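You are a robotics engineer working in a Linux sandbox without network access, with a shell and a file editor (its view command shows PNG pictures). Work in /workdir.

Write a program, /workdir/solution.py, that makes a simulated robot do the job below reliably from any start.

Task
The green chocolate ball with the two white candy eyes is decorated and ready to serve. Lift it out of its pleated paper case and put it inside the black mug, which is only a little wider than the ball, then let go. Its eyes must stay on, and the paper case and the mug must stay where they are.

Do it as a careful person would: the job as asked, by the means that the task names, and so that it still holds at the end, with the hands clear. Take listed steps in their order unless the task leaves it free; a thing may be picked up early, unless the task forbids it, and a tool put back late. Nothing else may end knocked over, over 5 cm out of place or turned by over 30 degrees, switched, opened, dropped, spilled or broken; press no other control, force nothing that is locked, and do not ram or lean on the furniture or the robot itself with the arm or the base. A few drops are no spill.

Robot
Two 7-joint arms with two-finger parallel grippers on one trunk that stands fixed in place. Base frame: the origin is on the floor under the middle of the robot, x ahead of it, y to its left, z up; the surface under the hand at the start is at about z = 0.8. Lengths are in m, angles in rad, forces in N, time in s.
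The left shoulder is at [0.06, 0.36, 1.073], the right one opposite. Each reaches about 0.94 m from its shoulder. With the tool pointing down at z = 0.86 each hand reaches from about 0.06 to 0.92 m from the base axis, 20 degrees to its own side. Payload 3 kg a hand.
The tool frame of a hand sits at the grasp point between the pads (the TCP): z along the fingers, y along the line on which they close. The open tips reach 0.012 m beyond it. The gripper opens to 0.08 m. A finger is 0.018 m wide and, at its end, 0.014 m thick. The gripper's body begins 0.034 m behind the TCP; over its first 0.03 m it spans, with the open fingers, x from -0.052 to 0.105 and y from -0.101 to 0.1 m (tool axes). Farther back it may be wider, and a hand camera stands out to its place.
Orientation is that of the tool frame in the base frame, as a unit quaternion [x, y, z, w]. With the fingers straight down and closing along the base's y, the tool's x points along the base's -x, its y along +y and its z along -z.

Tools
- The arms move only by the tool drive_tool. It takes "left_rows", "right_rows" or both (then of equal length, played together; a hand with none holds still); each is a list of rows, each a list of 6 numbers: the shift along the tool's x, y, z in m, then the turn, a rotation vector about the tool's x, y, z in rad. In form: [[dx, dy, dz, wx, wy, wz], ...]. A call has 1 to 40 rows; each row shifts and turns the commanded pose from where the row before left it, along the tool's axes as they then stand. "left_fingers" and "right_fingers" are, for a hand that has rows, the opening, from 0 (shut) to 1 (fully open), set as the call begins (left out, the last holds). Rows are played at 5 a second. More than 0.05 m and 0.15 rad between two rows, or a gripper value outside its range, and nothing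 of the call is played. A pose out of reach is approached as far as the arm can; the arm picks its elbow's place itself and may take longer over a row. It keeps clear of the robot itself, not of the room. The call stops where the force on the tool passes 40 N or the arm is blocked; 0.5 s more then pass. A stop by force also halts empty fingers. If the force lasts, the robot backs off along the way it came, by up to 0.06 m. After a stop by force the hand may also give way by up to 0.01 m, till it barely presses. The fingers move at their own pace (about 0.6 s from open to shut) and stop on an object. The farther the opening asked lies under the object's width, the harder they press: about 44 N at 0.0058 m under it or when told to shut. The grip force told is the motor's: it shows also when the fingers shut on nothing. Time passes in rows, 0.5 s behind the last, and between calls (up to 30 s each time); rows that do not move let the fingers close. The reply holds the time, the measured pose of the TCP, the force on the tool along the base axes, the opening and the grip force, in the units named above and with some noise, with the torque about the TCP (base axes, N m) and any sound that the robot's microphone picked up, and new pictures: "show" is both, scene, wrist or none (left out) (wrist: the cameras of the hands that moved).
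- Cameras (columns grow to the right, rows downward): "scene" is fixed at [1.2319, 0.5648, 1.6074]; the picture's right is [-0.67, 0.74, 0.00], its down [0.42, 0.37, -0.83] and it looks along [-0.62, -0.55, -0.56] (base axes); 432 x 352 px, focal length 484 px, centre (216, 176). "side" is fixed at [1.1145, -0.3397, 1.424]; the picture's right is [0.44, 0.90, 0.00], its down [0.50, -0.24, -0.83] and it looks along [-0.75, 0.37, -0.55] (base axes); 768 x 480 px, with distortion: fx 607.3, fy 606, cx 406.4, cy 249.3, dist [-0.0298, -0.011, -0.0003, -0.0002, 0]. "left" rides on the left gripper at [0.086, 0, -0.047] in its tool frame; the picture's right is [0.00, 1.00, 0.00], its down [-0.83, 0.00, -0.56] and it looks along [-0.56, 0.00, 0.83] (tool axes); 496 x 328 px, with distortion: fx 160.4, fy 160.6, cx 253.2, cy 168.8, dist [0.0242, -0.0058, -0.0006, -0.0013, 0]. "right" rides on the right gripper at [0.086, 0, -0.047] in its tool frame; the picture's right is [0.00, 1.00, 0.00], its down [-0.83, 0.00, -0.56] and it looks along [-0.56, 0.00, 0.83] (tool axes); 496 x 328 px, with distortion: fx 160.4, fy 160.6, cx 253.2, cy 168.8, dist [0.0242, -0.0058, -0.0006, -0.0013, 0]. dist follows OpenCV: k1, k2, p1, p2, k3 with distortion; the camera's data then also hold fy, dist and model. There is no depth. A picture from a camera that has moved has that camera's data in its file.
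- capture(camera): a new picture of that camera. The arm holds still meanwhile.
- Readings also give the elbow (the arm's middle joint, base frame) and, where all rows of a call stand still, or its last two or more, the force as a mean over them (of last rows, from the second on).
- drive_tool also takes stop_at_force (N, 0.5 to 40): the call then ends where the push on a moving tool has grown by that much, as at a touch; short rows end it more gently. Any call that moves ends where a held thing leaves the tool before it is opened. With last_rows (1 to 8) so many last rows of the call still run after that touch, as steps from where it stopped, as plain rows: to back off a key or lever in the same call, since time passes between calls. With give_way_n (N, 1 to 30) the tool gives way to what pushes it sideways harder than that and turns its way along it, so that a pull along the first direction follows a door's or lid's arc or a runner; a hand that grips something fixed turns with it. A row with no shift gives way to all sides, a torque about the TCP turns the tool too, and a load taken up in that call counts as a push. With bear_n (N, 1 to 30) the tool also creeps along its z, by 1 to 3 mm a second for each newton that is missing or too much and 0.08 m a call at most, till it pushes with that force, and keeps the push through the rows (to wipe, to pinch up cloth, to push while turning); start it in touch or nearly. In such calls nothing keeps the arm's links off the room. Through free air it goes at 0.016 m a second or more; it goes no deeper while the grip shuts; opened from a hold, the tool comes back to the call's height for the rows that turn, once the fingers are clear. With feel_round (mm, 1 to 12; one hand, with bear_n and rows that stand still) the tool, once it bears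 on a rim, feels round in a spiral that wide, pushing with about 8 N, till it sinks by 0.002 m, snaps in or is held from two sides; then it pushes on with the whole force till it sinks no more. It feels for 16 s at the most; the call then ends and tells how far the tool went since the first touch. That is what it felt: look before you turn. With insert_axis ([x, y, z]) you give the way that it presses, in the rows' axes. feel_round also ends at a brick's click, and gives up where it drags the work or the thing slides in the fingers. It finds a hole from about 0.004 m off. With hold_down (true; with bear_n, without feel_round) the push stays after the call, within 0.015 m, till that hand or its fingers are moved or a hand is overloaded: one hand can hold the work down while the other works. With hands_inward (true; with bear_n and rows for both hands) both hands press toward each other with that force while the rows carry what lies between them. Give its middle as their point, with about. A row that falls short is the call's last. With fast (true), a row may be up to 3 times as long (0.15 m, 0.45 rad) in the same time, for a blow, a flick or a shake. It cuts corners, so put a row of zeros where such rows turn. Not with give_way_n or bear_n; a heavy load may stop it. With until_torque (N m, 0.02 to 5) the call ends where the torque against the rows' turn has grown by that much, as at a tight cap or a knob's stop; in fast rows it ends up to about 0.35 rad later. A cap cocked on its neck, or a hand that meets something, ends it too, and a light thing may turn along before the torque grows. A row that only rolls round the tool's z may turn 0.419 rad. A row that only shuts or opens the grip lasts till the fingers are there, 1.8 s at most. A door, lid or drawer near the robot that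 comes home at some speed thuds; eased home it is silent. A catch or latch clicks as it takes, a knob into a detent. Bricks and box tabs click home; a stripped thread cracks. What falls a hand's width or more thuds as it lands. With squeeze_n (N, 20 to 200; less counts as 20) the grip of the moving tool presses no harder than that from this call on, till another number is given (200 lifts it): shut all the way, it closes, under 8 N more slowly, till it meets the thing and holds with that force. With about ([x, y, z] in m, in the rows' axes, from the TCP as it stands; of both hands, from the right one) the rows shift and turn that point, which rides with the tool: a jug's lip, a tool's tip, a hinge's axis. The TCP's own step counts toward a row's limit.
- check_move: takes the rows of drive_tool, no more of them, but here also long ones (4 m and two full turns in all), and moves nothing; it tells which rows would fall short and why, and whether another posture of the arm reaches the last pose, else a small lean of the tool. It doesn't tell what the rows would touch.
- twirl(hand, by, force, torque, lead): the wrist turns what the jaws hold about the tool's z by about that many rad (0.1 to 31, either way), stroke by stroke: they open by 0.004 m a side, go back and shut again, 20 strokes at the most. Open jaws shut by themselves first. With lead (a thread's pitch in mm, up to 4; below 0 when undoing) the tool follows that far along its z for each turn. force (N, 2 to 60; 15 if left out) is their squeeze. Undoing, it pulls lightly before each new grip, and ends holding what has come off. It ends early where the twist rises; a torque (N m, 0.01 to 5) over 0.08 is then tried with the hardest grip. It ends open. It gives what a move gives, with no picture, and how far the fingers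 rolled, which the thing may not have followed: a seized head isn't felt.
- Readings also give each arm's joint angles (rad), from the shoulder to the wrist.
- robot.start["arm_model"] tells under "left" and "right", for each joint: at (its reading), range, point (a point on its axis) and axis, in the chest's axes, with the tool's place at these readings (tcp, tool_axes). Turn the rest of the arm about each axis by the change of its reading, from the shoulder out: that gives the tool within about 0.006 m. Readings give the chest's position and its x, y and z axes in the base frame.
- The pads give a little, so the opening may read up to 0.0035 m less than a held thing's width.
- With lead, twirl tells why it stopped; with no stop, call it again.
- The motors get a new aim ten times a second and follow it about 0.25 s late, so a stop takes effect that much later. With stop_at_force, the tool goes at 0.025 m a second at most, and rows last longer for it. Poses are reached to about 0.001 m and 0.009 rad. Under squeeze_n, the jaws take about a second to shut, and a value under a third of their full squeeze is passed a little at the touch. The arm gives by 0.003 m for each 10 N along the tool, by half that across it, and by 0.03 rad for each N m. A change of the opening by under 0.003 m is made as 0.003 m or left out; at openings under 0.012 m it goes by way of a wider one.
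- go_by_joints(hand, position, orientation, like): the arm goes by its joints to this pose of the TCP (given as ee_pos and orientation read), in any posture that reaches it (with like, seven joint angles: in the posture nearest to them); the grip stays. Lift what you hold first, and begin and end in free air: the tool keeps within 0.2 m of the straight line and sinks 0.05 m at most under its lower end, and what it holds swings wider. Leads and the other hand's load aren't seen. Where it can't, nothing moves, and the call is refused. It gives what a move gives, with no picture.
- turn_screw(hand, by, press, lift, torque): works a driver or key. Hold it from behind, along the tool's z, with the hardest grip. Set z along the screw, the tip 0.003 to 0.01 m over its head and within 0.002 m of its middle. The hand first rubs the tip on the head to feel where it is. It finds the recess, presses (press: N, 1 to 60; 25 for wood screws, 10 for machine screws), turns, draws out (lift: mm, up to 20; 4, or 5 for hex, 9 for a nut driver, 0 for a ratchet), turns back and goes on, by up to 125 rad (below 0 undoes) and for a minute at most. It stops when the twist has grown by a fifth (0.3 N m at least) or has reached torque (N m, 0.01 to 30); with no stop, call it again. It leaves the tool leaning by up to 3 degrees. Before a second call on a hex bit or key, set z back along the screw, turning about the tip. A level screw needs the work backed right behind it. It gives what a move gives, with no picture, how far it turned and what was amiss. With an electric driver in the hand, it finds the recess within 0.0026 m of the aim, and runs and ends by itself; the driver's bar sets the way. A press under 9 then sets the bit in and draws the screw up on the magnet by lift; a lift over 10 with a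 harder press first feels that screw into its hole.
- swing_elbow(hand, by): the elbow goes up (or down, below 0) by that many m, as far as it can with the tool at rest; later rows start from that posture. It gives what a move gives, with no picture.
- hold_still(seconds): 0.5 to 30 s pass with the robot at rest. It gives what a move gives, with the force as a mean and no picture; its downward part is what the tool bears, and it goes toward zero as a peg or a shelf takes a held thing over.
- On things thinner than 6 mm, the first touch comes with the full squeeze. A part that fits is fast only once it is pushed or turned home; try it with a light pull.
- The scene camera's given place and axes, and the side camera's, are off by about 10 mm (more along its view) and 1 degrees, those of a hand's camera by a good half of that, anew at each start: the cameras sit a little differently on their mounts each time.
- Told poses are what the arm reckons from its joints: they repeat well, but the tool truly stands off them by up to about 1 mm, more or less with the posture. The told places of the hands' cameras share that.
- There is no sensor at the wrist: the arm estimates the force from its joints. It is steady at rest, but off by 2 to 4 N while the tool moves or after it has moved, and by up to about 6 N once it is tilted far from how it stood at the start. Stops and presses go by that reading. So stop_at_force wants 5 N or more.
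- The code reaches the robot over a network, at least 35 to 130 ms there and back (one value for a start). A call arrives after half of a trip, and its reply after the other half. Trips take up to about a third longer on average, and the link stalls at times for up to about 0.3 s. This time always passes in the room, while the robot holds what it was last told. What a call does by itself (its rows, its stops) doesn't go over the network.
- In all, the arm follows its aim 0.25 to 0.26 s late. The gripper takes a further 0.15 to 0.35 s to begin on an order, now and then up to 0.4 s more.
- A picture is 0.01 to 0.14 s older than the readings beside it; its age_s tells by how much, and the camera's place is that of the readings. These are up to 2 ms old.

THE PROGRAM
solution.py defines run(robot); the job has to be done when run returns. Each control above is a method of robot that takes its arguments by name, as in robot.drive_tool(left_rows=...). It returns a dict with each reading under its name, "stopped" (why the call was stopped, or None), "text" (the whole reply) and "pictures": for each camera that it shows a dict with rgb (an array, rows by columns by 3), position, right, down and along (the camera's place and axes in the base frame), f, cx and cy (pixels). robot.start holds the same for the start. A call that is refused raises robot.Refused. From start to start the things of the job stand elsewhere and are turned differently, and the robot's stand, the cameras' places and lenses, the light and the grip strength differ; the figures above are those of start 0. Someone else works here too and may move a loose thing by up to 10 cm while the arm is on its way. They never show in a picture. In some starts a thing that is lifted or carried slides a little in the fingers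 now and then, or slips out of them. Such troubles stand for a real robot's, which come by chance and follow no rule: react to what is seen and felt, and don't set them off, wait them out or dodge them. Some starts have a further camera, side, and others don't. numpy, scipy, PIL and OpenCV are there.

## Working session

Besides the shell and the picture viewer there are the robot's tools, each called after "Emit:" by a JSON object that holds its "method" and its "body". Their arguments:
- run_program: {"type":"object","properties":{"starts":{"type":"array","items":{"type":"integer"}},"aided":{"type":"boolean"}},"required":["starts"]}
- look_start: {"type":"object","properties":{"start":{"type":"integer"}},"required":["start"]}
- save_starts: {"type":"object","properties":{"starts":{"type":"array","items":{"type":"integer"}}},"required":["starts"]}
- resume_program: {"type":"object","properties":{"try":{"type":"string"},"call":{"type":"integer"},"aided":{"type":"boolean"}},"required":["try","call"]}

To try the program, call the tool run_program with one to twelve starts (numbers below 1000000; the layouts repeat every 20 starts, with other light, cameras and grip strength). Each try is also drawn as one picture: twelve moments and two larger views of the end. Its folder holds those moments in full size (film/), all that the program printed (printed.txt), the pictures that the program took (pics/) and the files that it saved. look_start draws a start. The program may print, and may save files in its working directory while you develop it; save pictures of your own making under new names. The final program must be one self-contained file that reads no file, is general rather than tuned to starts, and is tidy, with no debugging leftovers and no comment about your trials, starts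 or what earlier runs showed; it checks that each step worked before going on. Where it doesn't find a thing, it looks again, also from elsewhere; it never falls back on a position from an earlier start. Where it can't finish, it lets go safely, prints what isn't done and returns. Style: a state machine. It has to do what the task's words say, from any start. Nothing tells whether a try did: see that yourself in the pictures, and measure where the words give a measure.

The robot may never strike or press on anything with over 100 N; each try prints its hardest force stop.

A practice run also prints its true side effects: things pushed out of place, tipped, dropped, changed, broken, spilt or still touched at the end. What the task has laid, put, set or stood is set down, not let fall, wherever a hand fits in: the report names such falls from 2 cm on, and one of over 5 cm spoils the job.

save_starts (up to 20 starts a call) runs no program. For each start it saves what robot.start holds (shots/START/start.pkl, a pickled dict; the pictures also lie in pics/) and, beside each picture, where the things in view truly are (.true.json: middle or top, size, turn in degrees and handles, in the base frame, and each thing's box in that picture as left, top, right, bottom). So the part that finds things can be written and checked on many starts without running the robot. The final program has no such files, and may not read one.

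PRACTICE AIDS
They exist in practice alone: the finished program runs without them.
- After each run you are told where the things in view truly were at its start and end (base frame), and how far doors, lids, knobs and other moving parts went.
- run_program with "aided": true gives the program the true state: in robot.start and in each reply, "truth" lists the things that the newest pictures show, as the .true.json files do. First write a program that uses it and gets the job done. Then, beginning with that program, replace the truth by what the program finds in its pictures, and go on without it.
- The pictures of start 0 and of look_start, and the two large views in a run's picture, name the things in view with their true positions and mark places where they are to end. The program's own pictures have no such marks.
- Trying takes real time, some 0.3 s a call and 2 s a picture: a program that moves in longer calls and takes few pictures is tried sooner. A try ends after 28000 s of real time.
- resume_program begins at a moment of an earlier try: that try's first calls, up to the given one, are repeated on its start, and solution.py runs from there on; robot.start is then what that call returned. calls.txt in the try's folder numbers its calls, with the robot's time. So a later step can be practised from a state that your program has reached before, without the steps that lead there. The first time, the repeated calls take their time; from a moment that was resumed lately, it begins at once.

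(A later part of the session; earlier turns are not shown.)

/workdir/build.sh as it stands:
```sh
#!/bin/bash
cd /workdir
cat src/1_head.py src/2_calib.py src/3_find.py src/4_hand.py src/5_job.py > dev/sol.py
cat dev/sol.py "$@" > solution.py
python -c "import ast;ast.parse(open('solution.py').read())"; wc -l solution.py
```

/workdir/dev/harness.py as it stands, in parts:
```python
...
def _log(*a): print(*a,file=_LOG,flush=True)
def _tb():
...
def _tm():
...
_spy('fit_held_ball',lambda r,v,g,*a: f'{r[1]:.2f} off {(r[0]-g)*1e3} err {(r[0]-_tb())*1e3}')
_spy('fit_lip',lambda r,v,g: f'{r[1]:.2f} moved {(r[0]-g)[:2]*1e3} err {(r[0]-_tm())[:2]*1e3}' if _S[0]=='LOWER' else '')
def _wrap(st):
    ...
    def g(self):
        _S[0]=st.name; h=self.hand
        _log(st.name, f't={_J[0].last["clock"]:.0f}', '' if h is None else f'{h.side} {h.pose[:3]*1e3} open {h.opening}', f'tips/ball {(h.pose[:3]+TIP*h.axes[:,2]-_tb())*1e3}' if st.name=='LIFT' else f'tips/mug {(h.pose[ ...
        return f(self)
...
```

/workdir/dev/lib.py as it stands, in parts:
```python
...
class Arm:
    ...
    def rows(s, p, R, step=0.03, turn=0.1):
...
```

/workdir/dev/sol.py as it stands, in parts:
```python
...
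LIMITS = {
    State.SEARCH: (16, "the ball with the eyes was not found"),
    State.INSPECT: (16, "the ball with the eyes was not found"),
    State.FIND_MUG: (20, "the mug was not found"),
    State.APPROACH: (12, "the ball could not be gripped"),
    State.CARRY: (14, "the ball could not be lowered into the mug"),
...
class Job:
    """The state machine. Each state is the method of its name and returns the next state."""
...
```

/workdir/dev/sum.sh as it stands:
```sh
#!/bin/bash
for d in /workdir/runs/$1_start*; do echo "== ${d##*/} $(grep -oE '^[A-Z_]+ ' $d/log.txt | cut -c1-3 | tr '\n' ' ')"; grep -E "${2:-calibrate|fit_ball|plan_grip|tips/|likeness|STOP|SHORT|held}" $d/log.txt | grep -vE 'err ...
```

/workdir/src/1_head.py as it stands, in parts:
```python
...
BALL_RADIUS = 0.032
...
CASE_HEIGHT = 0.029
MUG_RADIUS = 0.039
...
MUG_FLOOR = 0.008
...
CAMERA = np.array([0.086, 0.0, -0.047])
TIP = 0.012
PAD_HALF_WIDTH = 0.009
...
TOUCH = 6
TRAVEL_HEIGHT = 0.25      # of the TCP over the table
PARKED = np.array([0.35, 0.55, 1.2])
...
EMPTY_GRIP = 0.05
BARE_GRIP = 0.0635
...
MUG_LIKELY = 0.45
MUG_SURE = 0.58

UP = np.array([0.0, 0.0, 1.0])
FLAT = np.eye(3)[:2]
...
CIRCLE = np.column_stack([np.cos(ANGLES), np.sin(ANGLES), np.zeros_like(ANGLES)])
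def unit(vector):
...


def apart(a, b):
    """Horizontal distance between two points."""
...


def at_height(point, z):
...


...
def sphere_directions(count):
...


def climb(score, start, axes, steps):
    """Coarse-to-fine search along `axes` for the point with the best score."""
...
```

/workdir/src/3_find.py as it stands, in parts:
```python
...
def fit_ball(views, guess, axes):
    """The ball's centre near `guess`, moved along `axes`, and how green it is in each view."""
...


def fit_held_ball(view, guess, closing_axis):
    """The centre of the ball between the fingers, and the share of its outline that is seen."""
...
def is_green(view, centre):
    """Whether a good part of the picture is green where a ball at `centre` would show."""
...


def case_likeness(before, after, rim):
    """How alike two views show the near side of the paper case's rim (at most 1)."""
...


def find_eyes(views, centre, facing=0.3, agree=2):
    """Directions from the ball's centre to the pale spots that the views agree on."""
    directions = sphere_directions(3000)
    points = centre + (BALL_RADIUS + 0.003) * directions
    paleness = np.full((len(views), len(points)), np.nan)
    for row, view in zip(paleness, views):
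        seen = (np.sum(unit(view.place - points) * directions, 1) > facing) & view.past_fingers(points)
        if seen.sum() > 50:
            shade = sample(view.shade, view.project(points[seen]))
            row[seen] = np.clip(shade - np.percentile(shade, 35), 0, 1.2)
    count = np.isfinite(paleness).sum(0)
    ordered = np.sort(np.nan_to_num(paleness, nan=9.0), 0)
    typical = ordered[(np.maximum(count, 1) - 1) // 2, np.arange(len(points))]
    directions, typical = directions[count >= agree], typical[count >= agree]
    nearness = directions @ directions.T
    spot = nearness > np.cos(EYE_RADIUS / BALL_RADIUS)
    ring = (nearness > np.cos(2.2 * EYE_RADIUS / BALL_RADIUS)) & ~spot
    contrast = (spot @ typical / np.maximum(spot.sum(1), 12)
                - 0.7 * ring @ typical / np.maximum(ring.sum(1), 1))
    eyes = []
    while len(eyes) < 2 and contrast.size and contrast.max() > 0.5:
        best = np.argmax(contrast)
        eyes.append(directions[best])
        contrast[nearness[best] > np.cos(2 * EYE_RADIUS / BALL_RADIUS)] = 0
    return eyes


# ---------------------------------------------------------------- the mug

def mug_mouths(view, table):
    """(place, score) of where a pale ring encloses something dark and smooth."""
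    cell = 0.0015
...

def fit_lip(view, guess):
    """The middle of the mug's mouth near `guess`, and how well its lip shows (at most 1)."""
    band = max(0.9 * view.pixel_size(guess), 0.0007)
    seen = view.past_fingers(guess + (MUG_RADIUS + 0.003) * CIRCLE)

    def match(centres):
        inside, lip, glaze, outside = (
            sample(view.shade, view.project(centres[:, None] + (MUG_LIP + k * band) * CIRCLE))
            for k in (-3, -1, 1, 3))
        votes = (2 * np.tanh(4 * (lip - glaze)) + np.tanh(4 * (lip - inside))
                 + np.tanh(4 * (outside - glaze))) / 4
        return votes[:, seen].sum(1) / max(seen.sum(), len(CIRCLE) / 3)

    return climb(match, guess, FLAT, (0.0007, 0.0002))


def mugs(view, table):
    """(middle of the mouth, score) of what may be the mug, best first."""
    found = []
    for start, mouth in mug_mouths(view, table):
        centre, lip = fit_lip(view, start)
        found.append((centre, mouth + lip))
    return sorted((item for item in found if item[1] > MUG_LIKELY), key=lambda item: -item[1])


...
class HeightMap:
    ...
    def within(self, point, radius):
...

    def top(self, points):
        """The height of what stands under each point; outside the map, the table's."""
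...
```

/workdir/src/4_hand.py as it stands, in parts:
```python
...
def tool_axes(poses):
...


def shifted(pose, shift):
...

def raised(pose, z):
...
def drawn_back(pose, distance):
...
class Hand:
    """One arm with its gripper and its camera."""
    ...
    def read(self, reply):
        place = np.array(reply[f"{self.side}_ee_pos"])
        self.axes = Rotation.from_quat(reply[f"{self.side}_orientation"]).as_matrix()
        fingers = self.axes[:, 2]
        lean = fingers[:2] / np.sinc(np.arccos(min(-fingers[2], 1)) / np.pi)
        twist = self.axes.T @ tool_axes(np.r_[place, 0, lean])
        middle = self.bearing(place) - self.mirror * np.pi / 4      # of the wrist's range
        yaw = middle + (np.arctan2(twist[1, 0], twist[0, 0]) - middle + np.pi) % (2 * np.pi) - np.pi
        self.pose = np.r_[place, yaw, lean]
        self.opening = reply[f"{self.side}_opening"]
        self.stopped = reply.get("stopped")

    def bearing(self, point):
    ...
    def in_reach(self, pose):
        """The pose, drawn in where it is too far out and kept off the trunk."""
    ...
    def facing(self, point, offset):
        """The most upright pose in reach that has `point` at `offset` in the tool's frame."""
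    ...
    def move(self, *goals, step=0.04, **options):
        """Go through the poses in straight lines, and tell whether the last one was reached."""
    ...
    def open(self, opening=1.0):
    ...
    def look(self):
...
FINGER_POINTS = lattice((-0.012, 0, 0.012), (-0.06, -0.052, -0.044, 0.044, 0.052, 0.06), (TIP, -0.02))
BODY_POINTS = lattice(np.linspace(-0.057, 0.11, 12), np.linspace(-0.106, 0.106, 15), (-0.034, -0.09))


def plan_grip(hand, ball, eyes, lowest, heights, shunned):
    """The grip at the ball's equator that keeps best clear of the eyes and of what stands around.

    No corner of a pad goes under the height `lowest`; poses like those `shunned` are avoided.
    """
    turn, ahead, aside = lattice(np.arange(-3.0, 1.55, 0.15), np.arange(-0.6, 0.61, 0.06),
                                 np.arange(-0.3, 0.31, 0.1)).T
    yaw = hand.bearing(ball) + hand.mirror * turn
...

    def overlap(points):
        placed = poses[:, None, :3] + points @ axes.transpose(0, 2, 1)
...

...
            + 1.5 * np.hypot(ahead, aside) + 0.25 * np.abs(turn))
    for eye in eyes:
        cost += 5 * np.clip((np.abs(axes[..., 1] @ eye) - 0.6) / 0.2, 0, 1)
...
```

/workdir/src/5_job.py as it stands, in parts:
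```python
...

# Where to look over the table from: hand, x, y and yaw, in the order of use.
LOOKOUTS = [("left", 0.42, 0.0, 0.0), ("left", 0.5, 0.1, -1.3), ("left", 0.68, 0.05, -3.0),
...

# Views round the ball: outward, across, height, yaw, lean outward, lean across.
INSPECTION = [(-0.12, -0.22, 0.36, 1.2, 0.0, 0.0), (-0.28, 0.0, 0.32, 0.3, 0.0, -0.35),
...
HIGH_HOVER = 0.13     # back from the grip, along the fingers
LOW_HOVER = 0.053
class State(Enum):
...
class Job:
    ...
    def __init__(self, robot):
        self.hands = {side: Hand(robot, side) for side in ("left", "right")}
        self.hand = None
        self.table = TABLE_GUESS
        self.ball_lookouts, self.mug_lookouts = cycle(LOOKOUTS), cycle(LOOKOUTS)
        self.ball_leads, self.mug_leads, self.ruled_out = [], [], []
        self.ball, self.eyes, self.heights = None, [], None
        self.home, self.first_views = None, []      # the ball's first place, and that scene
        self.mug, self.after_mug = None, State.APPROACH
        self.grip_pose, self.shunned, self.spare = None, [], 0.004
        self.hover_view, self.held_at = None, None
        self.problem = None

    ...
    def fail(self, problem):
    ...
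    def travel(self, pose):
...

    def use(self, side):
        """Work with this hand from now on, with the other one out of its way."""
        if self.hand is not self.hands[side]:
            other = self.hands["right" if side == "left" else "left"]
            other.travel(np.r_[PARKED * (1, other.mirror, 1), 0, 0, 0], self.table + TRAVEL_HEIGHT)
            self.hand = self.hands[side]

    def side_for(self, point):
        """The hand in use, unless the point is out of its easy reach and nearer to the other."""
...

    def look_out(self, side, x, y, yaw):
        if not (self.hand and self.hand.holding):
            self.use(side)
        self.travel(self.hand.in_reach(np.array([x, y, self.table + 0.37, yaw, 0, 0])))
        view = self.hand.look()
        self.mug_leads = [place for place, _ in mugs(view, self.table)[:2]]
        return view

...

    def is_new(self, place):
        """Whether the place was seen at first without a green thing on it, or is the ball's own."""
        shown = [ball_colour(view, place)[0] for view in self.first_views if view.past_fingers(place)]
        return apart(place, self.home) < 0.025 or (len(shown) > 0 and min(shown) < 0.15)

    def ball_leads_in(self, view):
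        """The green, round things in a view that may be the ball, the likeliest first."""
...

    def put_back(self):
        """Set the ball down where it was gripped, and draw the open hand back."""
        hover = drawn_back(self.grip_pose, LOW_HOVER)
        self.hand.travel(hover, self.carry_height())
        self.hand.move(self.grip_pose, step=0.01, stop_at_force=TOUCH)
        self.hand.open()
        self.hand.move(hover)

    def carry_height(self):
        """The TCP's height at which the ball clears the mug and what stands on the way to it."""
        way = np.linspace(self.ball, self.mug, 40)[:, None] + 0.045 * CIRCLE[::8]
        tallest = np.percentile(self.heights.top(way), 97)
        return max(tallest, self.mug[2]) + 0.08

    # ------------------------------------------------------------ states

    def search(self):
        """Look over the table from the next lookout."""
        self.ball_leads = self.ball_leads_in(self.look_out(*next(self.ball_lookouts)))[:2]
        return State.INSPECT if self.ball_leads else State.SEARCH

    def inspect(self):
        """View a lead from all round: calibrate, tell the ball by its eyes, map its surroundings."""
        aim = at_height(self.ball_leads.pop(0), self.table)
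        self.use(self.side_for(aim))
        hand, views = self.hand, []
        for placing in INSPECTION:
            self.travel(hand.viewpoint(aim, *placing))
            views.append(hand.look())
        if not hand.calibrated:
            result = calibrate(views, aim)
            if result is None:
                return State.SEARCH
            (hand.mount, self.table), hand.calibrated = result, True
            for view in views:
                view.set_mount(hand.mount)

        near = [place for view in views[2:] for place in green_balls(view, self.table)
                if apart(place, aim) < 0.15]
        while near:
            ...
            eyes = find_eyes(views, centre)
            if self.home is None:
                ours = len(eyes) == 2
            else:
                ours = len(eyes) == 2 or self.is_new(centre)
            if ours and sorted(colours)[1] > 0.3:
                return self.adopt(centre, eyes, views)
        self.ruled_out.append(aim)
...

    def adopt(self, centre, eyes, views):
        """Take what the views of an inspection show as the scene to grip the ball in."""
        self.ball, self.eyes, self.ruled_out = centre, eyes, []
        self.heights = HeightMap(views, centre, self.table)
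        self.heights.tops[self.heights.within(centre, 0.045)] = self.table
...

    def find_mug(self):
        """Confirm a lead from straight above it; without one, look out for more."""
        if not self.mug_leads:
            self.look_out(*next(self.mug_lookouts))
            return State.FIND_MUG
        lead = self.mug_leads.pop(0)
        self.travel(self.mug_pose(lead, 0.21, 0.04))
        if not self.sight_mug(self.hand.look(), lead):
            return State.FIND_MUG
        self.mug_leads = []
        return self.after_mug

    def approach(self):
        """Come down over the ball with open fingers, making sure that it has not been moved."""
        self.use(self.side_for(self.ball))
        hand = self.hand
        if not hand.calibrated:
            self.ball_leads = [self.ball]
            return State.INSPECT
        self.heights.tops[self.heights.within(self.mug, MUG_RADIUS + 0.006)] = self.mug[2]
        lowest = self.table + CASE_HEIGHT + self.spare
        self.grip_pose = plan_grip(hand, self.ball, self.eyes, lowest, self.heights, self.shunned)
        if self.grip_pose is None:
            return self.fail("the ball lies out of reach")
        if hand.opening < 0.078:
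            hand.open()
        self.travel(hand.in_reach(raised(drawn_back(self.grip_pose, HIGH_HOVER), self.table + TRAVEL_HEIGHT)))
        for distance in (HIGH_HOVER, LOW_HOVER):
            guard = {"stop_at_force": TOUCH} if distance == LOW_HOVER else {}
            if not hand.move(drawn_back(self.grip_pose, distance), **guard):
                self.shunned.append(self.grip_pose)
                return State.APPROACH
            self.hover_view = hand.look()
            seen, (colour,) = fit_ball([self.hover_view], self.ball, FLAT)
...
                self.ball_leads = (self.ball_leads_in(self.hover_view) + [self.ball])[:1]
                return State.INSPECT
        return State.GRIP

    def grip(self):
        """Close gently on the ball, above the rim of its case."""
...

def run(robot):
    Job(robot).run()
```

```bash
cd /workdir; python - <<'E'
def sub(path,*pairs):
    s=open(path).read()
    for a,b in pairs:
        assert s.count(a)==1,(path,a,s.count(a))
        s=s.replace(a,b)
    open(path,'w').write(s)
sub('src/1_head.py',("MUG_SURE = 0.58","MUG_SURE = 0.7"),
("TRAVEL_HEIGHT = 0.25 ","CLEARANCE = 0.018         # under the carried ball\nTRAVEL_HEIGHT = 0.25 "))
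sub('src/3_find.py',
('''def fit_lip(view, guess):
    """The middle of the mug's mouth near `guess`, and how well its lip shows (at most 1)."""''','''def fit_lip(view, guess, reach):
    """The middle of the mug's mouth near `guess`, and how well its lip shows (at most 1)."""'''),
("climb(match, guess, FLAT, (0.0007, 0.0002))","climb(match, guess, FLAT, (reach / 4, 0.0004, 0.0001))"),
("fit_lip(view, start)","fit_lip(view, start, 0.006)"),
('''    return eyes
''','''    return eyes


def is_face(eyes):
    """Whether the spots are two eyes side by side on the upper half."""
    return len(eyes) == 2 and eyes[0] @ eyes[1] > 0.7 and min(eye[2] for eye in eyes) > 0.1
'''))
sub('src/4_hand.py',
('''        middle = self.bearing(place) - self.mirror * np.pi / 4      # of the wrist's range
        yaw = middle + (np.arctan2(twist[1, 0], twist[0, 0]) - middle + np.pi) % (2 * np.pi) - np.pi
''','''        yaw = np.arctan2(twist[1, 0], twist[0, 0])
        wound = self.bearing(place) + self.mirror * reply[f"{self.side}_joint angles"][6]
        yaw += 2 * np.pi * round((wound - yaw) / (2 * np.pi))
'''),
('''(-0.034, -0.09))

''','''(-0.034, -0.09))
BALL_POINTS = (BALL_RADIUS + 0.008) * sphere_directions(60) + TIP * UP


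def overlap(heights, poses, points):
    """How deep, on average, points that ride with the tool come into what stands around."""
    placed = poses[:, None, :3] + points @ tool_axes(poses).transpose(0, 2, 1)
    return np.clip(heights.top(placed) + 0.008 - placed[..., 2], 0, 0.012).mean(1)

'''),
('''    def overlap(points):
        placed = poses[:, None, :3] + points @ axes.transpose(0, 2, 1)
        return np.clip(heights.top(placed) + 0.008 - placed[..., 2], 0, 0.012).mean(1)

    cost = (1000 * overlap(FINGER_POINTS) + 3000 * overlap(BODY_POINTS) + 500 * np.maximum(rise, 0)
            + 1.5 * np.hypot(ahead, aside) + 0.25 * np.abs(turn))
''','''    cost = (1000 * overlap(heights, poses, FINGER_POINTS) + 3000 * overlap(heights, poses, BODY_POINTS)
            + 500 * np.maximum(rise, 0) + 1.5 * np.hypot(ahead, aside) + 0.25 * np.abs(turn))
'''))
j=open('src/5_job.py').read()
def between(a,b,new):
    global j
    i=j.index(a); k=j.index(b,i); j=j[:i]+new+j[k:]
between('# Where to look over','# Views round','''# Where to look over the table from: hand, x, y and the wrist's turn, in the order of use.
LOOKOUTS = [("left", 0.42, 0.0, 0.8), ("left", 0.55, 0.05, -1.0), ("left", 0.68, 0.05, -2.6),
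            ("left", 0.45, 0.25, 0.7), ("right", 0.45, -0.3, 0.2), ("right", 0.65, -0.25, -2.6)]

''')
between('    def look_out(','    def is_new(','''    def look_out(self, side, x, y, turn):
        if not (self.hand and self.hand.holding):
            self.use(side)
        hand = self.hand
        yaw = hand.bearing((x, y)) + hand.mirror * turn
        self.travel(hand.in_reach(np.array([x, y, self.table + 0.37, yaw, 0, 0])))
        view = hand.look()
        self.mug_leads = [place for place, _ in mugs(view, self.table)[:2]]
        return view

    def sight_mug(self, expected):
        """Look down where the mug is expected: the view if it is there, else None."""
        self.travel(self.hand.facing(expected, CAMERA + (-0.02, 0, 0.21)))
        view = self.hand.look()
        for place, score in mugs(view, self.table)[:1]:
            if apart(place, expected) > 0.025:
                self.mug_leads.insert(0, place)
            elif score > MUG_SURE:
                self.mug, self.mug_leads, self.mug_fresh = place, [], self.hand.holding
                return view
        return None

    def seek_mug(self, then):
        self.after_mug = then
        return State.FIND_MUG

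    def inspect_again(self, place):
        self.ball_leads = [place]
        return State.INSPECT

''')
j=j.replace("len(shown) > 0 and min(shown) < 0.15","len(shown) > 0 and np.median(shown) < 0.2")
between('    def put_back(','    # ------------------------------------------------------------ states','''    def held_in(self, view):
        """Where the view shows the ball's centre in the tool's frame."""
        hand = self.hand
        centre, seen = fit_held_ball(view, hand.pose[:3] + TIP * hand.axes[:, 2], hand.axes[:, 1])
        return (centre - hand.pose[:3]) @ hand.axes * (1, 0, 1) if seen > 0.4 else TIP * UP

    def carry_to(self, goal):
        """Take the ball to a pose, no higher than needed to clear the mug and what is on the way."""
        way = np.linspace(self.hand.pose[:3], goal[:3], 30)[:, None]
        under_ball, under_body = (np.percentile(self.heights.top(way + radius * CIRCLE[::6]), 98)
                                  for radius in (0.045, 0.11))
        z = max(under_ball, self.mug[2]) + CLEARANCE + BALL_RADIUS + self.held_at[2]
        return self.hand.travel(goal, max(z, under_body - 0.02))

    def release_pose(self):
        """The pose with the ball in the mug's mouth and the fingertips just over the rim."""
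        pose = self.hand.facing(self.mug, self.held_at)
        slope = tool_axes(pose)[2]
        pose[2] = self.mug[2] + 0.001 - TIP * slope[2] + PAD_HALF_WIDTH * abs(slope[0])
        return pose

    def put_back(self):
        """Set the ball down where it was gripped, or else below the hand, and draw back."""
        hand = self.hand
        rest = shifted(self.grip_pose, max(self.held_at[2] - TIP, 0) * UP)
        hover = drawn_back(rest, LOW_HOVER)
        if np.linalg.norm((hand.pose - hover)[:3]) > 0.02 and not self.carry_to(hover):
            rest = shifted(hand.pose, (rest[2] - hand.pose[2]) * UP)
        hand.move(rest, step=0.01, stop_at_force=TOUCH)
        hand.open()
        hand.move(drawn_back(hand.pose, HIGH_HOVER))

''')
j=j.replace('''            if result is None:
                return State.SEARCH
''','''            if result is None:
                self.ball_leads = [self.home, aim] if self.home is not None else []
                return State.INSPECT if self.ball_leads else State.SEARCH
''')
between('            if self.home is None:\n                ours','            if ours and','''            ours = is_face(eyes) or (self.home is not None and self.is_new(centre))
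''')
j=j.replace('''        self.ball, self.eyes, self.ruled_out = centre, eyes, []
''','''        if abs(centre[2] - self.table - BALL_RADIUS) < 0.005:
            centre, _ = fit_ball(views, at_height(centre, self.table + BALL_RADIUS + 0.0005), FLAT)
        self.ball, self.eyes, self.ruled_out = centre, eyes, []
''')
between('    def find_mug(','def run(robot)','''    def find_mug(self):
        """Confirm a lead from straight above it; without one, look out for more."""
        if not self.mug_leads:
            self.look_out(*next(self.mug_lookouts))
        elif self.sight_mug(self.mug_leads.pop(0)):
            return self.after_mug
        return State.FIND_MUG

    def approach(self):
        """Come down over the ball with open fingers, making sure that it has not been moved."""
        self.use(self.side_for(self.ball))
        hand = self.hand
        if not hand.calibrated:
            return self.inspect_again(self.ball)
        self.heights.tops[self.heights.within(self.mug, MUG_RADIUS + 0.006)] = self.mug[2]
        lowest = self.table + CASE_HEIGHT + self.spare
        pose = plan_grip(hand, self.ball, self.eyes, lowest, self.heights, self.shunned)
        if pose is None:
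            return self.fail("the ball lies out of reach")
        if hand.opening < 0.078:
            hand.open()
        for distance in (HIGH_HOVER, LOW_HOVER):
            hover = drawn_back(pose, distance)
            if not (self.travel(hover) if distance == HIGH_HOVER else hand.move(hover, stop_at_force=TOUCH)):
                self.shunned.append(pose)
                return State.APPROACH
            self.hover_view = hand.look()
            seen, (colour,) = fit_ball([self.hover_view], self.ball, FLAT)
            if colour < 0.25 or apart(seen, self.ball) > 0.006:
                return self.inspect_again((self.ball_leads_in(self.hover_view) + [self.ball])[0])
        closing = hand.axes[:, 1] * (1, 1, 0)
        self.grip_pose = shifted(pose, (seen - self.ball) @ closing * closing)
        return State.GRIP

    def grip(self):
        """Close gently on the ball, above the rim of its case."""
        hand = self.hand
        if hand.move(self.grip_pose, step=0.01, stop_at_force=TOUCH):
            hand.grip()
            if EMPTY_GRIP < hand.opening <= BARE_GRIP:
                hand.holding, self.held_at, self.mug_fresh = True, TIP * UP, False
                return State.LIFT
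            if hand.opening > BARE_GRIP:
                self.spare = min(self.spare + 0.002, 0.008)
            hand.open()
        self.shunned.append(self.grip_pose)
        hand.move(drawn_back(self.grip_pose, HIGH_HOVER))
        return self.inspect_again(self.ball)

    def lift(self):
        """Draw the ball out, see that its case stays behind, and move off the case."""
        hand = self.hand
        hand.move(drawn_back(self.grip_pose, LOW_HOVER), step=0.01)
        view = hand.look()
        self.held_at = self.held_in(view)
        rim = at_height(self.ball, self.table + CASE_HEIGHT)
        if apart(self.ball, self.home) < 0.01:
            if case_likeness(self.hover_view, view, rim) < 0.45 and self.spare < 0.008:
                self.put_back()
                self.spare += 0.002
                return self.inspect_again(self.ball)
            aside = shifted(hand.pose, 0.075 * unit((self.mug - self.ball) * (1, 1, 0)))
            way = np.linspace(hand.pose, aside, 4)[1:]
            if apart(aside, self.mug) > 0.16 and all(overlap(self.heights, way, points).max() < 0.0005
                                                     for points in (BALL_POINTS, BODY_POINTS)):
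                hand.move(aside)
        return State.CARRY

    def carry(self):
        """Bring the ball over the mug's mouth, and see that the mug still stands there."""
        height = CLEARANCE + BALL_RADIUS + self.held_at[2] - TIP
        arrived = self.carry_to(shifted(self.release_pose(), height * UP))
        view = self.hand.look()
        centre, lip = fit_lip(view, self.mug, 0.003)
        if not arrived or lip < (0.15 if self.mug_fresh else 0.3) or apart(centre, self.mug) > 0.004:
            self.mug_leads = [self.mug]
            return self.seek_mug(State.CARRY)
        self.mug = (self.mug + centre) / 2
        self.held_at = (self.held_at + self.held_in(view)) / 2
        return State.LOWER

    def lower(self):
        """Lower the ball into the mouth as far as the fingers allow."""
        hand, pose = self.hand, self.release_pose()
        over = raised(pose, hand.pose[2])
        hand.move(shifted(over, -0.008 * UP), pose, step=0.01, stop_at_force=TOUCH)
        if hand.pose[2] < pose[2] + 0.004 and apart(hand.pose, pose) < 0.004:
            return State.RELEASE
        hand.move(over)
        self.mug_leads = [self.mug]
        return self.seek_mug(State.CARRY)

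    def release(self):
        """Let go, without dragging the fingers over the rim."""
        if self.hand.stopped:
            self.hand.move(shifted(self.hand.pose, 0.001 * UP))
        self.hand.open(0.95)
        return State.CHECK

    def check(self):
        """Look into the mug from above."""
        view = self.sight_mug(self.mug)
        if view is None:
            return self.seek_mug(State.CHECK)
        if is_green(view, at_height(self.mug, self.table + MUG_FLOOR + BALL_RADIUS)):
            return State.DONE
        self.ball_lookouts, self.shunned = cycle(LOOKOUTS), []
        self.ball_leads = self.ball_leads_in(view)[:1]
        return State.INSPECT if self.ball_leads else State.SEARCH

    def recover(self):
        """The ball has slipped out: get clear, then see first whether it fell into the mug."""
        self.withdraw()
        return State.CHECK

    def give_up(self):
        """Set a held ball down, and leave the hand open and clear."""
        if self.hand.holding:
            self.put_back()
        self.withdraw()
        return State.DONE


''')
j=j.replace('''    def use(self, side):''','''    def withdraw(self):
        self.hand.move(self.hand.in_reach(raised(self.hand.pose, self.table + TRAVEL_HEIGHT)))
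        self.hand.open()

    def use(self, side):''')
j=j.replace("self.mug, self.after_mug = None, State.APPROACH","self.mug, self.after_mug = None, State.APPROACH\n        self.mug_fresh = False                      # measured since the ball was gripped")
open('src/5_job.py','w').write(j)
h=open('dev/harness.py').read()
h=h.replace(''', f'carry {self.carry_height():.3f}' if st.name=='CARRY' else '')''',')').replace("lambda r,v,g: f'{r[1]:.2f} moved","lambda r,v,g,re: f'{r[1]:.2f} moved").replace("if _S[0]=='LOWER' else ''","if _S[0]=='CARRY' else ''")
h=h.replace("def run(robot):",'''_travel=Hand.travel
def _tr(self,g,z):
    if self.holding: _log('    carry z',round(z,3))
    return _travel(self,g,z)
Hand.travel=_tr
def run(robot):''')
open('dev/harness.py','w').write(h)
E
cat > dev/inject.py <<'E'


# ======== development: let the ball go once at a random point of the carry
_drive=Hand.drive; _INJ={}
def _dr(self,rows,fingers=None,**k):
    if 'rng' not in _INJ:
        _INJ['rng']=np.random.default_rng(int(abs(self.robot.start['left_ee_pos'][0])*1e5)+int(self.robot.start['pictures']['left']['rgb'].sum())); _INJ['left']=DROPS
    if self.holding and _S[0]=='CARRY' and _INJ['left']>0 and len(rows)>4:
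        _INJ['left']-=1; n=int(_INJ['rng'].integers(1,len(rows)-2))
        _drive(self,rows[:n],fingers,**k); self.holding=False
        _log('   INJECT drop at',self.pose[:3]*1e3,'row',n,len(rows))
        _drive(self,rows[n:n+5],0.9); raise BallLost
    return _drive(self,rows,fingers,**k)
Hand.drive=_dr
DROPS=1
E
./build.sh dev/harness.py dev/inject.py
```

```text
1098 solution.py
```

Emit:
{"method": "run_program", "body": {"starts": [43,48,49,50,51,52], "aided": true}}

```text
start 43: the program ran to its end; ended at 97 s after 54 calls; force stops 0; side effects: none; picture: runs/008_start43/film.png
truly, at the start (base frame, m): chocolate bomb with eyes middle [0.762, 0.053, 0.833], turned -90.0 degrees; mug middle [0.413, 0.022, 0.847], turned -42.0 degrees; short flameless candle middle [0.798, -0.188, 0.875], turned -50.0 degrees; skull stopper middle [0.906, -0.122, 0.945], turned -108.0 degrees; right eye of the bomb middle [0.763, 0.043, 0.866], turned -116.0 degrees; left eye of the bomb middle [0.756, 0.059, 0.866], turned -79.0 degrees; bat stopper middle [0.909, 0.003, 0.934], turned -95.0 degrees; round piping nozzle middle [0.622, -0.394, 0.814], turned -4.0 degrees
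truly, at the end (base frame, m): chocolate bomb with eyes middle [0.401, 0.035, 0.839], turned 15.0 degrees; mug middle [0.413, 0.022, 0.847], turned -42.0 degrees; right eye of the bomb middle [0.409, 0.039, 0.872], turned -11.0 degrees; left eye of the bomb middle [0.396, 0.027, 0.872], turned 26.0 degrees; paper case of the bomb with eyes middle [0.763, 0.05, 0.815], turned -70.0 degrees; short flameless candle middle [0.798, -0.188, 0.875], turned -50.0 degrees; food brush middle [0.833, 0.02, 0.842], turned -111.0 degrees; small bowl middle [0.817, -0.006, 0.82], turned -90.0 degrees
The ball is in the mug.

start 48: the program ran to its end; ended at 95 s after 55 calls; force stops 0; side effects: none; picture: runs/008_start48/film.png
truly, at the start (base frame, m): chocolate bomb with eyes middle [0.711, 0.003, 0.833], turned -90.0 degrees; mug middle [0.326, -0.05, 0.847], turned -68.0 degrees; skeleton hand ornament middle [0.698, 0.168, 0.821], turned -90.0 degrees; short flameless candle middle [0.748, -0.238, 0.875], turned -50.0 degrees; right eye of the bomb middle [0.713, -0.006, 0.866], turned -116.0 degrees; left eye of the bomb middle [0.705, 0.01, 0.866], turned -79.0 degrees; skull stopper middle [0.856, -0.172, 0.945], turned -108.0 degrees; resin skull middle [0.884, 0.212, 0.875], turned -50.0 degrees; round piping nozzle middle [0.572, -0.444, 0.814], turned -4.0 degrees; paper case of the bomb with eyes middle [0.712, 0.0, 0.815], turned -70.0 degrees; food brush middle [0.783, -0.03, 0.842], turned -111.0 degrees; small bowl middle [0.767, -0.056, 0.82], turned -90.0 degrees; remote off button middle [0.616, 0.52, 0.815], slid to -0.0 (shut 0.0, open 0.002); bat stopper middle [0.859, -0.047, 0.934], turned -95.0 degrees; remote on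 button middle [0.651, 0.52, 0.815], slid to -0.0 (shut 0.0, open 0.002); grass piping nozzle middle [0.651, -0.444, 0.814], turned -177.0 degrees
truly, at the end (base frame, m): chocolate bomb with eyes middle [0.32, -0.034, 0.839], turned -89.0 degrees; mug middle [0.326, -0.05, 0.847], turned -68.0 degrees; right eye of the bomb middle [0.322, -0.044, 0.872], turned -115.0 degrees; left eye of the bomb middle [0.314, -0.028, 0.872], turned -78.0 degrees; round-tip piping bag middle [0.569, -0.538, 0.82]; paper case of the bomb with eyes middle [0.713, 0.0, 0.815], turned -70.0 degrees
truly, parts that move: remote off button slides from 0 (shut) to 2 (open) mm: -0 at the start, -0 to -0 on the way, -0 at the end; remote on button slides from 0 (shut) to 2 (open) mm: -0 at the start, -0 to -0 on the way, -0 at the end
The ball is in the mug.

start 49: the program ran to its end; ended at 98 s after 54 calls; force stops 0; side effects: none; picture: runs/008_start49/film.png
truly, at the start (base frame, m): chocolate bomb with eyes middle [0.711, 0.053, 0.833], turned -90.0 degrees; mug middle [0.317, -0.247, 0.847], turned -100.0 degrees; short flameless candle middle [0.748, -0.188, 0.875], turned -50.0 degrees; round piping nozzle middle [0.572, -0.394, 0.814], turned -4.0 degrees; grass piping nozzle middle [0.651, -0.394, 0.814], turned -177.0 degrees; round-tip piping bag middle [0.569, -0.488, 0.82]; grass-tip piping bag middle [0.652, -0.488, 0.821]; skull stopper middle [0.856, -0.122, 0.945], turned -108.0 degrees; eye dish middle [0.755, -0.41, 0.807], turned -90.0 degrees; left eye of the bomb middle [0.705, 0.06, 0.866], turned -79.0 degrees; potion bottle middle [0.856, -0.122, 0.864], turned -108.0 degrees; paper case middle [0.765, -0.535, 0.814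], turned -90.0 degrees; paper case of the bomb with eyes middle [0.712, 0.05, 0.815], turned -70.0 degrees
truly, at the end (base frame, m): chocolate bomb with eyes middle [0.32, -0.229, 0.839], turned -129.0 degrees; mug middle [0.317, -0.247, 0.847], turned -100.0 degrees; right eye of the bomb middle [0.315, -0.237, 0.872], turned -155.0 degrees; left eye of the bomb middle [0.32, -0.22, 0.872], turned -118.0 degrees; round piping nozzle middle [0.572, -0.394, 0.814], turned -4.0 degrees; round-tip piping bag middle [0.569, -0.488, 0.82]; grass piping nozzle middle [0.651, -0.394, 0.814], turned -177.0 degrees; grass-tip piping bag middle [0.652, -0.488, 0.821]
The ball is in the mug.

start 50: the program ran to its end; ended at 93 s after 54 calls; force stops 0; side effects: none; picture: runs/008_start50/film.png
truly, at the start (base frame, m): chocolate bomb with eyes middle [0.762, 0.053, 0.833], turned -90.0 degrees; mug middle [0.52, -0.014, 0.847], turned -107.0 degrees; short flameless candle middle [0.798, -0.188, 0.875], turned -50.0 degrees; round piping nozzle middle [0.622, -0.394, 0.814], turned -4.0 degrees; skull stopper middle [0.906, -0.122, 0.945], turned -108.0 degrees; left eye of the bomb middle [0.756, 0.059, 0.866], turned -79.0 degrees; grass piping nozzle middle [0.701, -0.394, 0.814], turned -177.0 degrees; right eye of the bomb middle [0.763, 0.043, 0.866], turned -116.0 degrees; skeleton hand ornament middle [0.748, 0.217, 0.821], turned -90.0 degrees; round-tip piping bag middle [0.619, -0.488, 0.82]; candy eye middle [0.781, -0.398, 0.806], turned 40.0 degrees
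truly, at the end (base frame, m): chocolate bomb with eyes middle [0.524, 0.004, 0.839], turned -1.0 degrees; mug middle [0.52, -0.014, 0.847], turned -107.0 degrees; right eye of the bomb middle [0.533, 0.005, 0.872], turned -27.0 degrees; left eye of the bomb middle [0.517, -0.002, 0.872], turned 10.0 degrees; paper case of the bomb with eyes middle [0.762, 0.049, 0.815], turned -70.0 degrees; short flameless candle middle [0.798, -0.188, 0.875], turned -50.0 degrees; food brush middle [0.833, 0.02, 0.842], turned -111.0 degrees; small bowl middle [0.817, -0.006, 0.82], turned -90.0 degrees; bat stopper middle [0.909, 0.003, 0.934], turned -95.0 degrees; skull stopper middle [0.906, -0.122, 0.945], turned -108.0 degrees; string lights middle [0.861, 0.078, 0.81]; potion bottle middle [0.909, 0.003, 0.858], turned -95.0 degrees; skeleton hand ornament middle [0.748, 0.217, 0.821], turned -90.0 degrees; potion bottle middle [0.906, -0.122, 0.864], turned -108.0 degrees; lace cloth middle [0.887, 0.08, 0.8], its own corners [[0.588, 0.48, 0.8], [0.588, -0.32, 0.8], [1.185, -0.32, 0.8], [1.185, 0.48, 0.8]], 100% lying open; round piping nozzle middle [0.622, -0.394, 0.814], turned -4.0 degrees
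The ball is in the mug.

start 51: the program ran to its end; ended at 103 s after 56 calls; force stops 0; side effects: none; picture: runs/008_start51/film.png
truly, at the start (base frame, m): chocolate bomb with eyes middle [0.812, 0.103, 0.833], turned -90.0 degrees; mug middle [0.478, -0.228, 0.847], turned -67.0 degrees; round piping nozzle middle [0.672, -0.344, 0.814], turned -4.0 degrees; round-tip piping bag middle [0.669, -0.438, 0.82]; grass piping nozzle middle [0.751, -0.344, 0.814], turned -177.0 degrees; grass-tip piping bag middle [0.752, -0.438, 0.821]; short flameless candle middle [0.848, -0.138, 0.875], turned -50.0 degrees; eye dish middle [0.855, -0.36, 0.807], turned -90.0 degrees; left eye of the bomb middle [0.806, 0.109, 0.866], turned -79.0 degrees; right eye of the bomb middle [0.813, 0.093, 0.866], turned -116.0 degrees; skeleton hand ornament middle [0.798, 0.267, 0.821], turned -90.0 degrees
truly, at the end (base frame, m): chocolate bomb with eyes middle [0.471, -0.212, 0.839], turned -155.0 degrees; mug middle [0.478, -0.228, 0.847], turned -67.0 degrees; right eye of the bomb middle [0.463, -0.218, 0.872], turned 179.0 degrees; left eye of the bomb middle [0.474, -0.204, 0.872], turned -144.0 degrees; round piping nozzle middle [0.672, -0.344, 0.814], turned -4.0 degrees; round-tip piping bag middle [0.669, -0.438, 0.82]; grass piping nozzle middle [0.751, -0.344, 0.814], turned -177.0 degrees; grass-tip piping bag middle [0.752, -0.438, 0.821]; short flameless candle middle [0.848, -0.138, 0.875], turned -50.0 degrees; eye dish middle [0.855, -0.36, 0.807], turned -90.0 degrees
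The ball is in the mug.

start 52: the program ran to its end; ended at 108 s after 56 calls; force stops 0; side effects: none; picture: runs/008_start52/film.png
truly, at the start (base frame, m): chocolate bomb with eyes middle [0.812, 0.053, 0.833], turned -90.0 degrees; mug middle [0.477, -0.229, 0.847], turned 171.0 degrees; left eye of the bomb middle [0.806, 0.059, 0.866], turned -79.0 degrees; right eye of the bomb middle [0.813, 0.043, 0.866], turned -116.0 degrees; round piping nozzle middle [0.672, -0.394, 0.814], turned -4.0 degrees; skeleton hand ornament middle [0.798, 0.217, 0.821], turned -90.0 degrees
truly, at the end (base frame, m): chocolate bomb with eyes middle [0.495, -0.234, 0.839], turned -37.0 degrees; mug middle [0.477, -0.229, 0.847], turned 171.0 degrees; right eye of the bomb middle [0.525, -0.232, 0.823], turned -15.0 degrees; left eye of the bomb middle [0.516, -0.217, 0.818], turned -37.0 degrees; round piping nozzle middle [0.672, -0.394, 0.814], turned -4.0 degrees; short flameless candle middle [0.847, -0.19, 0.875], turned -49.0 degrees; grass piping nozzle middle [0.751, -0.394, 0.814], turned -177.0 degrees; round-tip piping bag middle [0.669, -0.488, 0.82]; grass-tip piping bag middle [0.752, -0.488, 0.821]; skull stopper middle [0.956, -0.122, 0.945], turned -108.0 degrees; eye dish middle [0.855, -0.41, 0.807], turned -90.0 degrees; paper case of the bomb with eyes middle [0.812, 0.05, 0.815], turned -70.0 degrees; small bowl middle [0.868, -0.006, 0.82], turned -90.0 degrees; food brush middle [0.883, 0.02, 0.842], turned -111.0 degrees
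The ball is in the mug.
```

```bash
cd /workdir; dev/sum.sh 008 "calibrate N|plan_grip|tips/|likeness|STOP|SHORT|carry z|INJECT|find_eyes 2|find_eyes 1|fit_lip" 1100 | sed -E 's/stopped in row//g; s/the commanded pose[^|]*//g'
```

```text
== 008_start43 SEA INS FIN APP GRI LIF CAR REC CHE INS APP GRI LIF CAR LOW REL CHE END 
find_eyes 2 [-6.1 7.1 32.7 -0.3 -9.3 32.7]|plan_grip left off [ 0. -0. 12.5] turn -0.45 lean -0.00 0.00|LIFT open 0.0619 tips/ball [2.2 0.1 1.1]|case_likeness 0.77|carry z 0.958|INJECT drop at [554.7 42.8 957.3] row 10 18|STOP None thud 49.6|find_eyes 2 [-0.3 -9.3 32.7 -6.1 7.1 32.7]|plan_grip left off [ 0. 0. 12.5] turn -1.95 lean 0.00 0.00|LIFT open 0.0619 tips/ball [ 0.4 -0.2 1.2]|carry z 0.958|fit_lip 0.55 moved [-0.3 0.2] err [ 2. -0.5]|RELEASE open 0.0619 tips/mug [ 2.1 -0.6 1. ]|
== 008_start48 SEA INS FIN APP GRI LIF CAR REC CHE INS APP GRI LIF CAR LOW REL CHE END 
find_eyes 1 [-32.8 -7.2 -5. ]|find_eyes 2 [-6.1 7.1 32.7 -0.3 -9.3 32.7]|plan_grip left off [ 0. -0. 12.5] turn -0.90 lean -0.00 0.00|LIFT open 0.0618 tips/ball [ 2.4 -0.4 -0.6]|case_likeness 0.89|carry z 0.955|INJECT drop at [538.2 -12.5 955. ] row 8 19|STOP None thud 46.9|find_eyes 2 [ 2.7 -8.2 32.9 -7.6 4.3 32.9]|plan_grip left off [ 0. -0. 12.5] turn -0.15 lean -0.00 0.00|LIFT open 0.0618 tips/ball [ 1.4 -0. -0.4]|carry z 0.955|fit_lip 0.60 moved [-0.1 0.4] err [ 0.6 -0.8]|STOP  6 (left hand): the force on the tool changed by as much as was asked; |SHORT [320.1 -34.1 907. ] [ 0.1 -0.8 0. -2.5 2.6 -3.7]|RELEASE open 0.0618 tips/mug [ 1.3 -2.6 0. ]|
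== 008_start49 SEA INS FIN APP GRI LIF CAR REC CHE INS APP GRI LIF CAR LOW REL CHE END 
find_eyes 2 [ 0.7 -7.4 33.2 -6.1 7.1 32.7]|plan_grip left off [ 0. -0. 12.5] turn -0.30 lean -0.00 0.00|LIFT open 0.0619 tips/ball [ 2.5 1.9 -1.2]|case_likeness 0.76|carry z 0.954|INJECT drop at [ 494.3 -103.7 953.9] row 13 24|STOP None thud 48.4|find_eyes 2 [ -1.8 -10.7 32.2 -3.9 7.3 33. ]|plan_grip left off [ 0. 0. 12.5] turn 0.15 lean -0.00 0.00|LIFT open 0.0619 tips/ball [ 0.9 1.3 -0.3]|carry z 0.956|fit_lip 0.46 moved [-0.2 0.2] err [-0.2 -0.2]|RELEASE open 0.0619 tips/mug [-0.3 -0.5 0.7]|
== 008_start50 SEA INS FIN APP GRI LIF CAR REC CHE INS APP GRI LIF CAR LOW REL CHE END 
find_eyes 1 [-32.2 -8.2 -7. ]|find_eyes 2 [-6.1 7.1 32.7 -0.3 -9.3 32.7]|plan_grip left off [ 0. 0. 12.5] turn 0.30 lean -0.00 0.00|LIFT open 0.062 tips/ball [ 1.3 -1.1 -0.1]|case_likeness 0.82|carry z 0.956|INJECT drop at [670.8 33.8 955.4] row 4 12|find_eyes 2 [ -1.8 -10.7 32.2 -8.2 6.3 32.4]|plan_grip left off [ 0. -0. 12.5] turn -1.80 lean 0.00 0.00|LIFT open 0.062 tips/ball [ 3.3 0.1 -0.7]|carry z 0.955|fit_lip 0.61 moved [0.1 0.2] err [ 0.1 -1.1]|RELEASE open 0.062 tips/mug [ 0.6 -1.4 0.9]|
== 008_start51 SEA INS FIN APP GRI LIF CAR REC CHE SEA INS APP GRI LIF CAR LOW REL CHE END 
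find_eyes 2 [-6.1 7.1 32.7 -0.3 -9.3 32.7]|plan_grip left off [-0.3 0.7 13. ] turn -0.90 lean 0.02 -0.06|LIFT open 0.0618 tips/ball [ 0.6 -0.8 0.4]|case_likeness 0.86|carry z 0.957|INJECT drop at [757.1 54.9 936.5] row 2 23|STOP None thud 47.2|find_eyes 2 [ -7.6 4.3 32.9 -1.8 -10.7 32.2]|plan_grip left off [ 0. 0. 12.5] turn 0.60 lean -0.00 -0.00|LIFT open 0.0618 tips/ball [ 2.5 -2.5 0.3]|carry z 0.958|fit_lip 0.61 moved [0.4 1. ] err [ 0.1 -0.9]|RELEASE open 0.0618 tips/mug [ 0.1 -3.8 0.6]|
== 008_start52 SEA INS FIN APP GRI LIF CAR REC CHE INS APP GRI LIF CAR LOW REL CHE END 
find_eyes 1 [-32.8 -7.2 -5. ]|find_eyes 2 [-6.1 7.1 32.7 -0.3 -9.3 32.7]|plan_grip left off [-1.1 2.3 13.9] turn -0.75 lean 0.08 -0.16|LIFT open 0.0619 tips/ball [ 0.9 -0. 0.7]|case_likeness 0.81|carry z 0.956|INJECT drop at [ 567.4 -164.6 956.7] row 16 21|STOP None thud 48.7|plan_grip right off [-1.3 -1. 13.5] turn 0.30 lean 0.09 0.08|LIFT open 0.0619 tips/ball [-0.5 -1.2 1. ]|carry z 0.957|fit_lip 0.61 moved [-0.9 -1.1] err [-1.7 -2.1]|STOP  6 (right hand): the force on the tool changed by as much as was asked; |SHORT [ 493.8 -233.7 907.1] [ 0.4 0.1 0.1 -2.3 0.3 -2. ]|RELEASE open 0.0606 tips/mug [-1.6 -1.7 0.2]|
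```

```bash
cd /workdir; cat > dev/stress.py <<'E'


# ======== development: drop the ball, turned, at awkward places
_carry=Job.carry; _INJ={}
def _eyes(): return [round(float(np.linalg.norm(np.array(t['centre'])-_tb()))*1e3) for n,t in _K.items() if 'eye of' in n]
def _cr(self):
    if 'rng' not in _INJ:
        _INJ['rng']=np.random.default_rng(int(self.hand.robot.start['pictures']['left']['rgb'].sum())); _INJ['todo']=list(_INJ['rng'].permutation(KINDS))[:DROPS]
    if not _INJ['todo']: return _carry(self)
    g=_INJ['rng']; kind=_INJ['todo'].pop(0); h=self.hand; d=lambda a:np.array([np.cos(a),np.sin(a),0]); m=_tm(); ha=np.radians(_K['mug']['yaw'])
    z=0.955
    if kind=='mug':
        for _ in range(50):
            p=m+0.074*d(ha+g.uniform(0.7,5.6))
            if p[0]>self.home[0]-0.43: break
    if kind=='mugrim':
        p=m+g.uniform(0.04,0.066)*d(g.uniform(-0.6,1.4))
    if kind=='case': p=self.home+0.076*d(np.pi+g.uniform(-1.2,1.2)); z=0.9
    if kind=='caserim': p=self.home+g.uniform(0.02,0.06)*d(np.pi+g.uniform(-0.2,0.9)); z=0.9
    if kind=='gap': p=self.home+[g.uniform(-0.02,0.04),g.uniform(-0.16,-0.135),0]; z=0.92
    if kind=='bones': p=self.home+[g.uniform(-0.14,-0.1),g.uniform(0.05,0.2),0]; z=0.92
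    pose=h.facing(at_height(p,z-0.012),TIP*UP); a=g.uniform(0.3,0.7); pose[4:]+=a*d(pose[3])[:2]*(1 if np.linalg.norm(pose[4:])<0.3 else 0.2)
    pose[:3]=at_height(p,z-0.012)-TIP*tool_axes(pose)[:,2]
    h.travel(pose,1.0); _log('   INJECT',kind,p[:2]*1e3,'eyes',_eyes()); h.open(); raise BallLost
Job.carry=_cr
_ap=Job.approach
def _apr(self):
    _log('    truth ball',_tb()*1e3,'eyes',[(np.array(t['centre'])-_tb())*1e3 for n,t in _K.items() if 'eye of' in n]); return _ap(self)
Job.approach=_apr
for _s in LIMITS: LIMITS[_s]=(LIMITS[_s][0]+6,LIMITS[_s][1])
KINDS=['mug','mug','mugrim','case','caserim','gap','bones']; DROPS=3
E
./build.sh dev/harness.py dev/stress.py
```

```text
1114 solution.py
```

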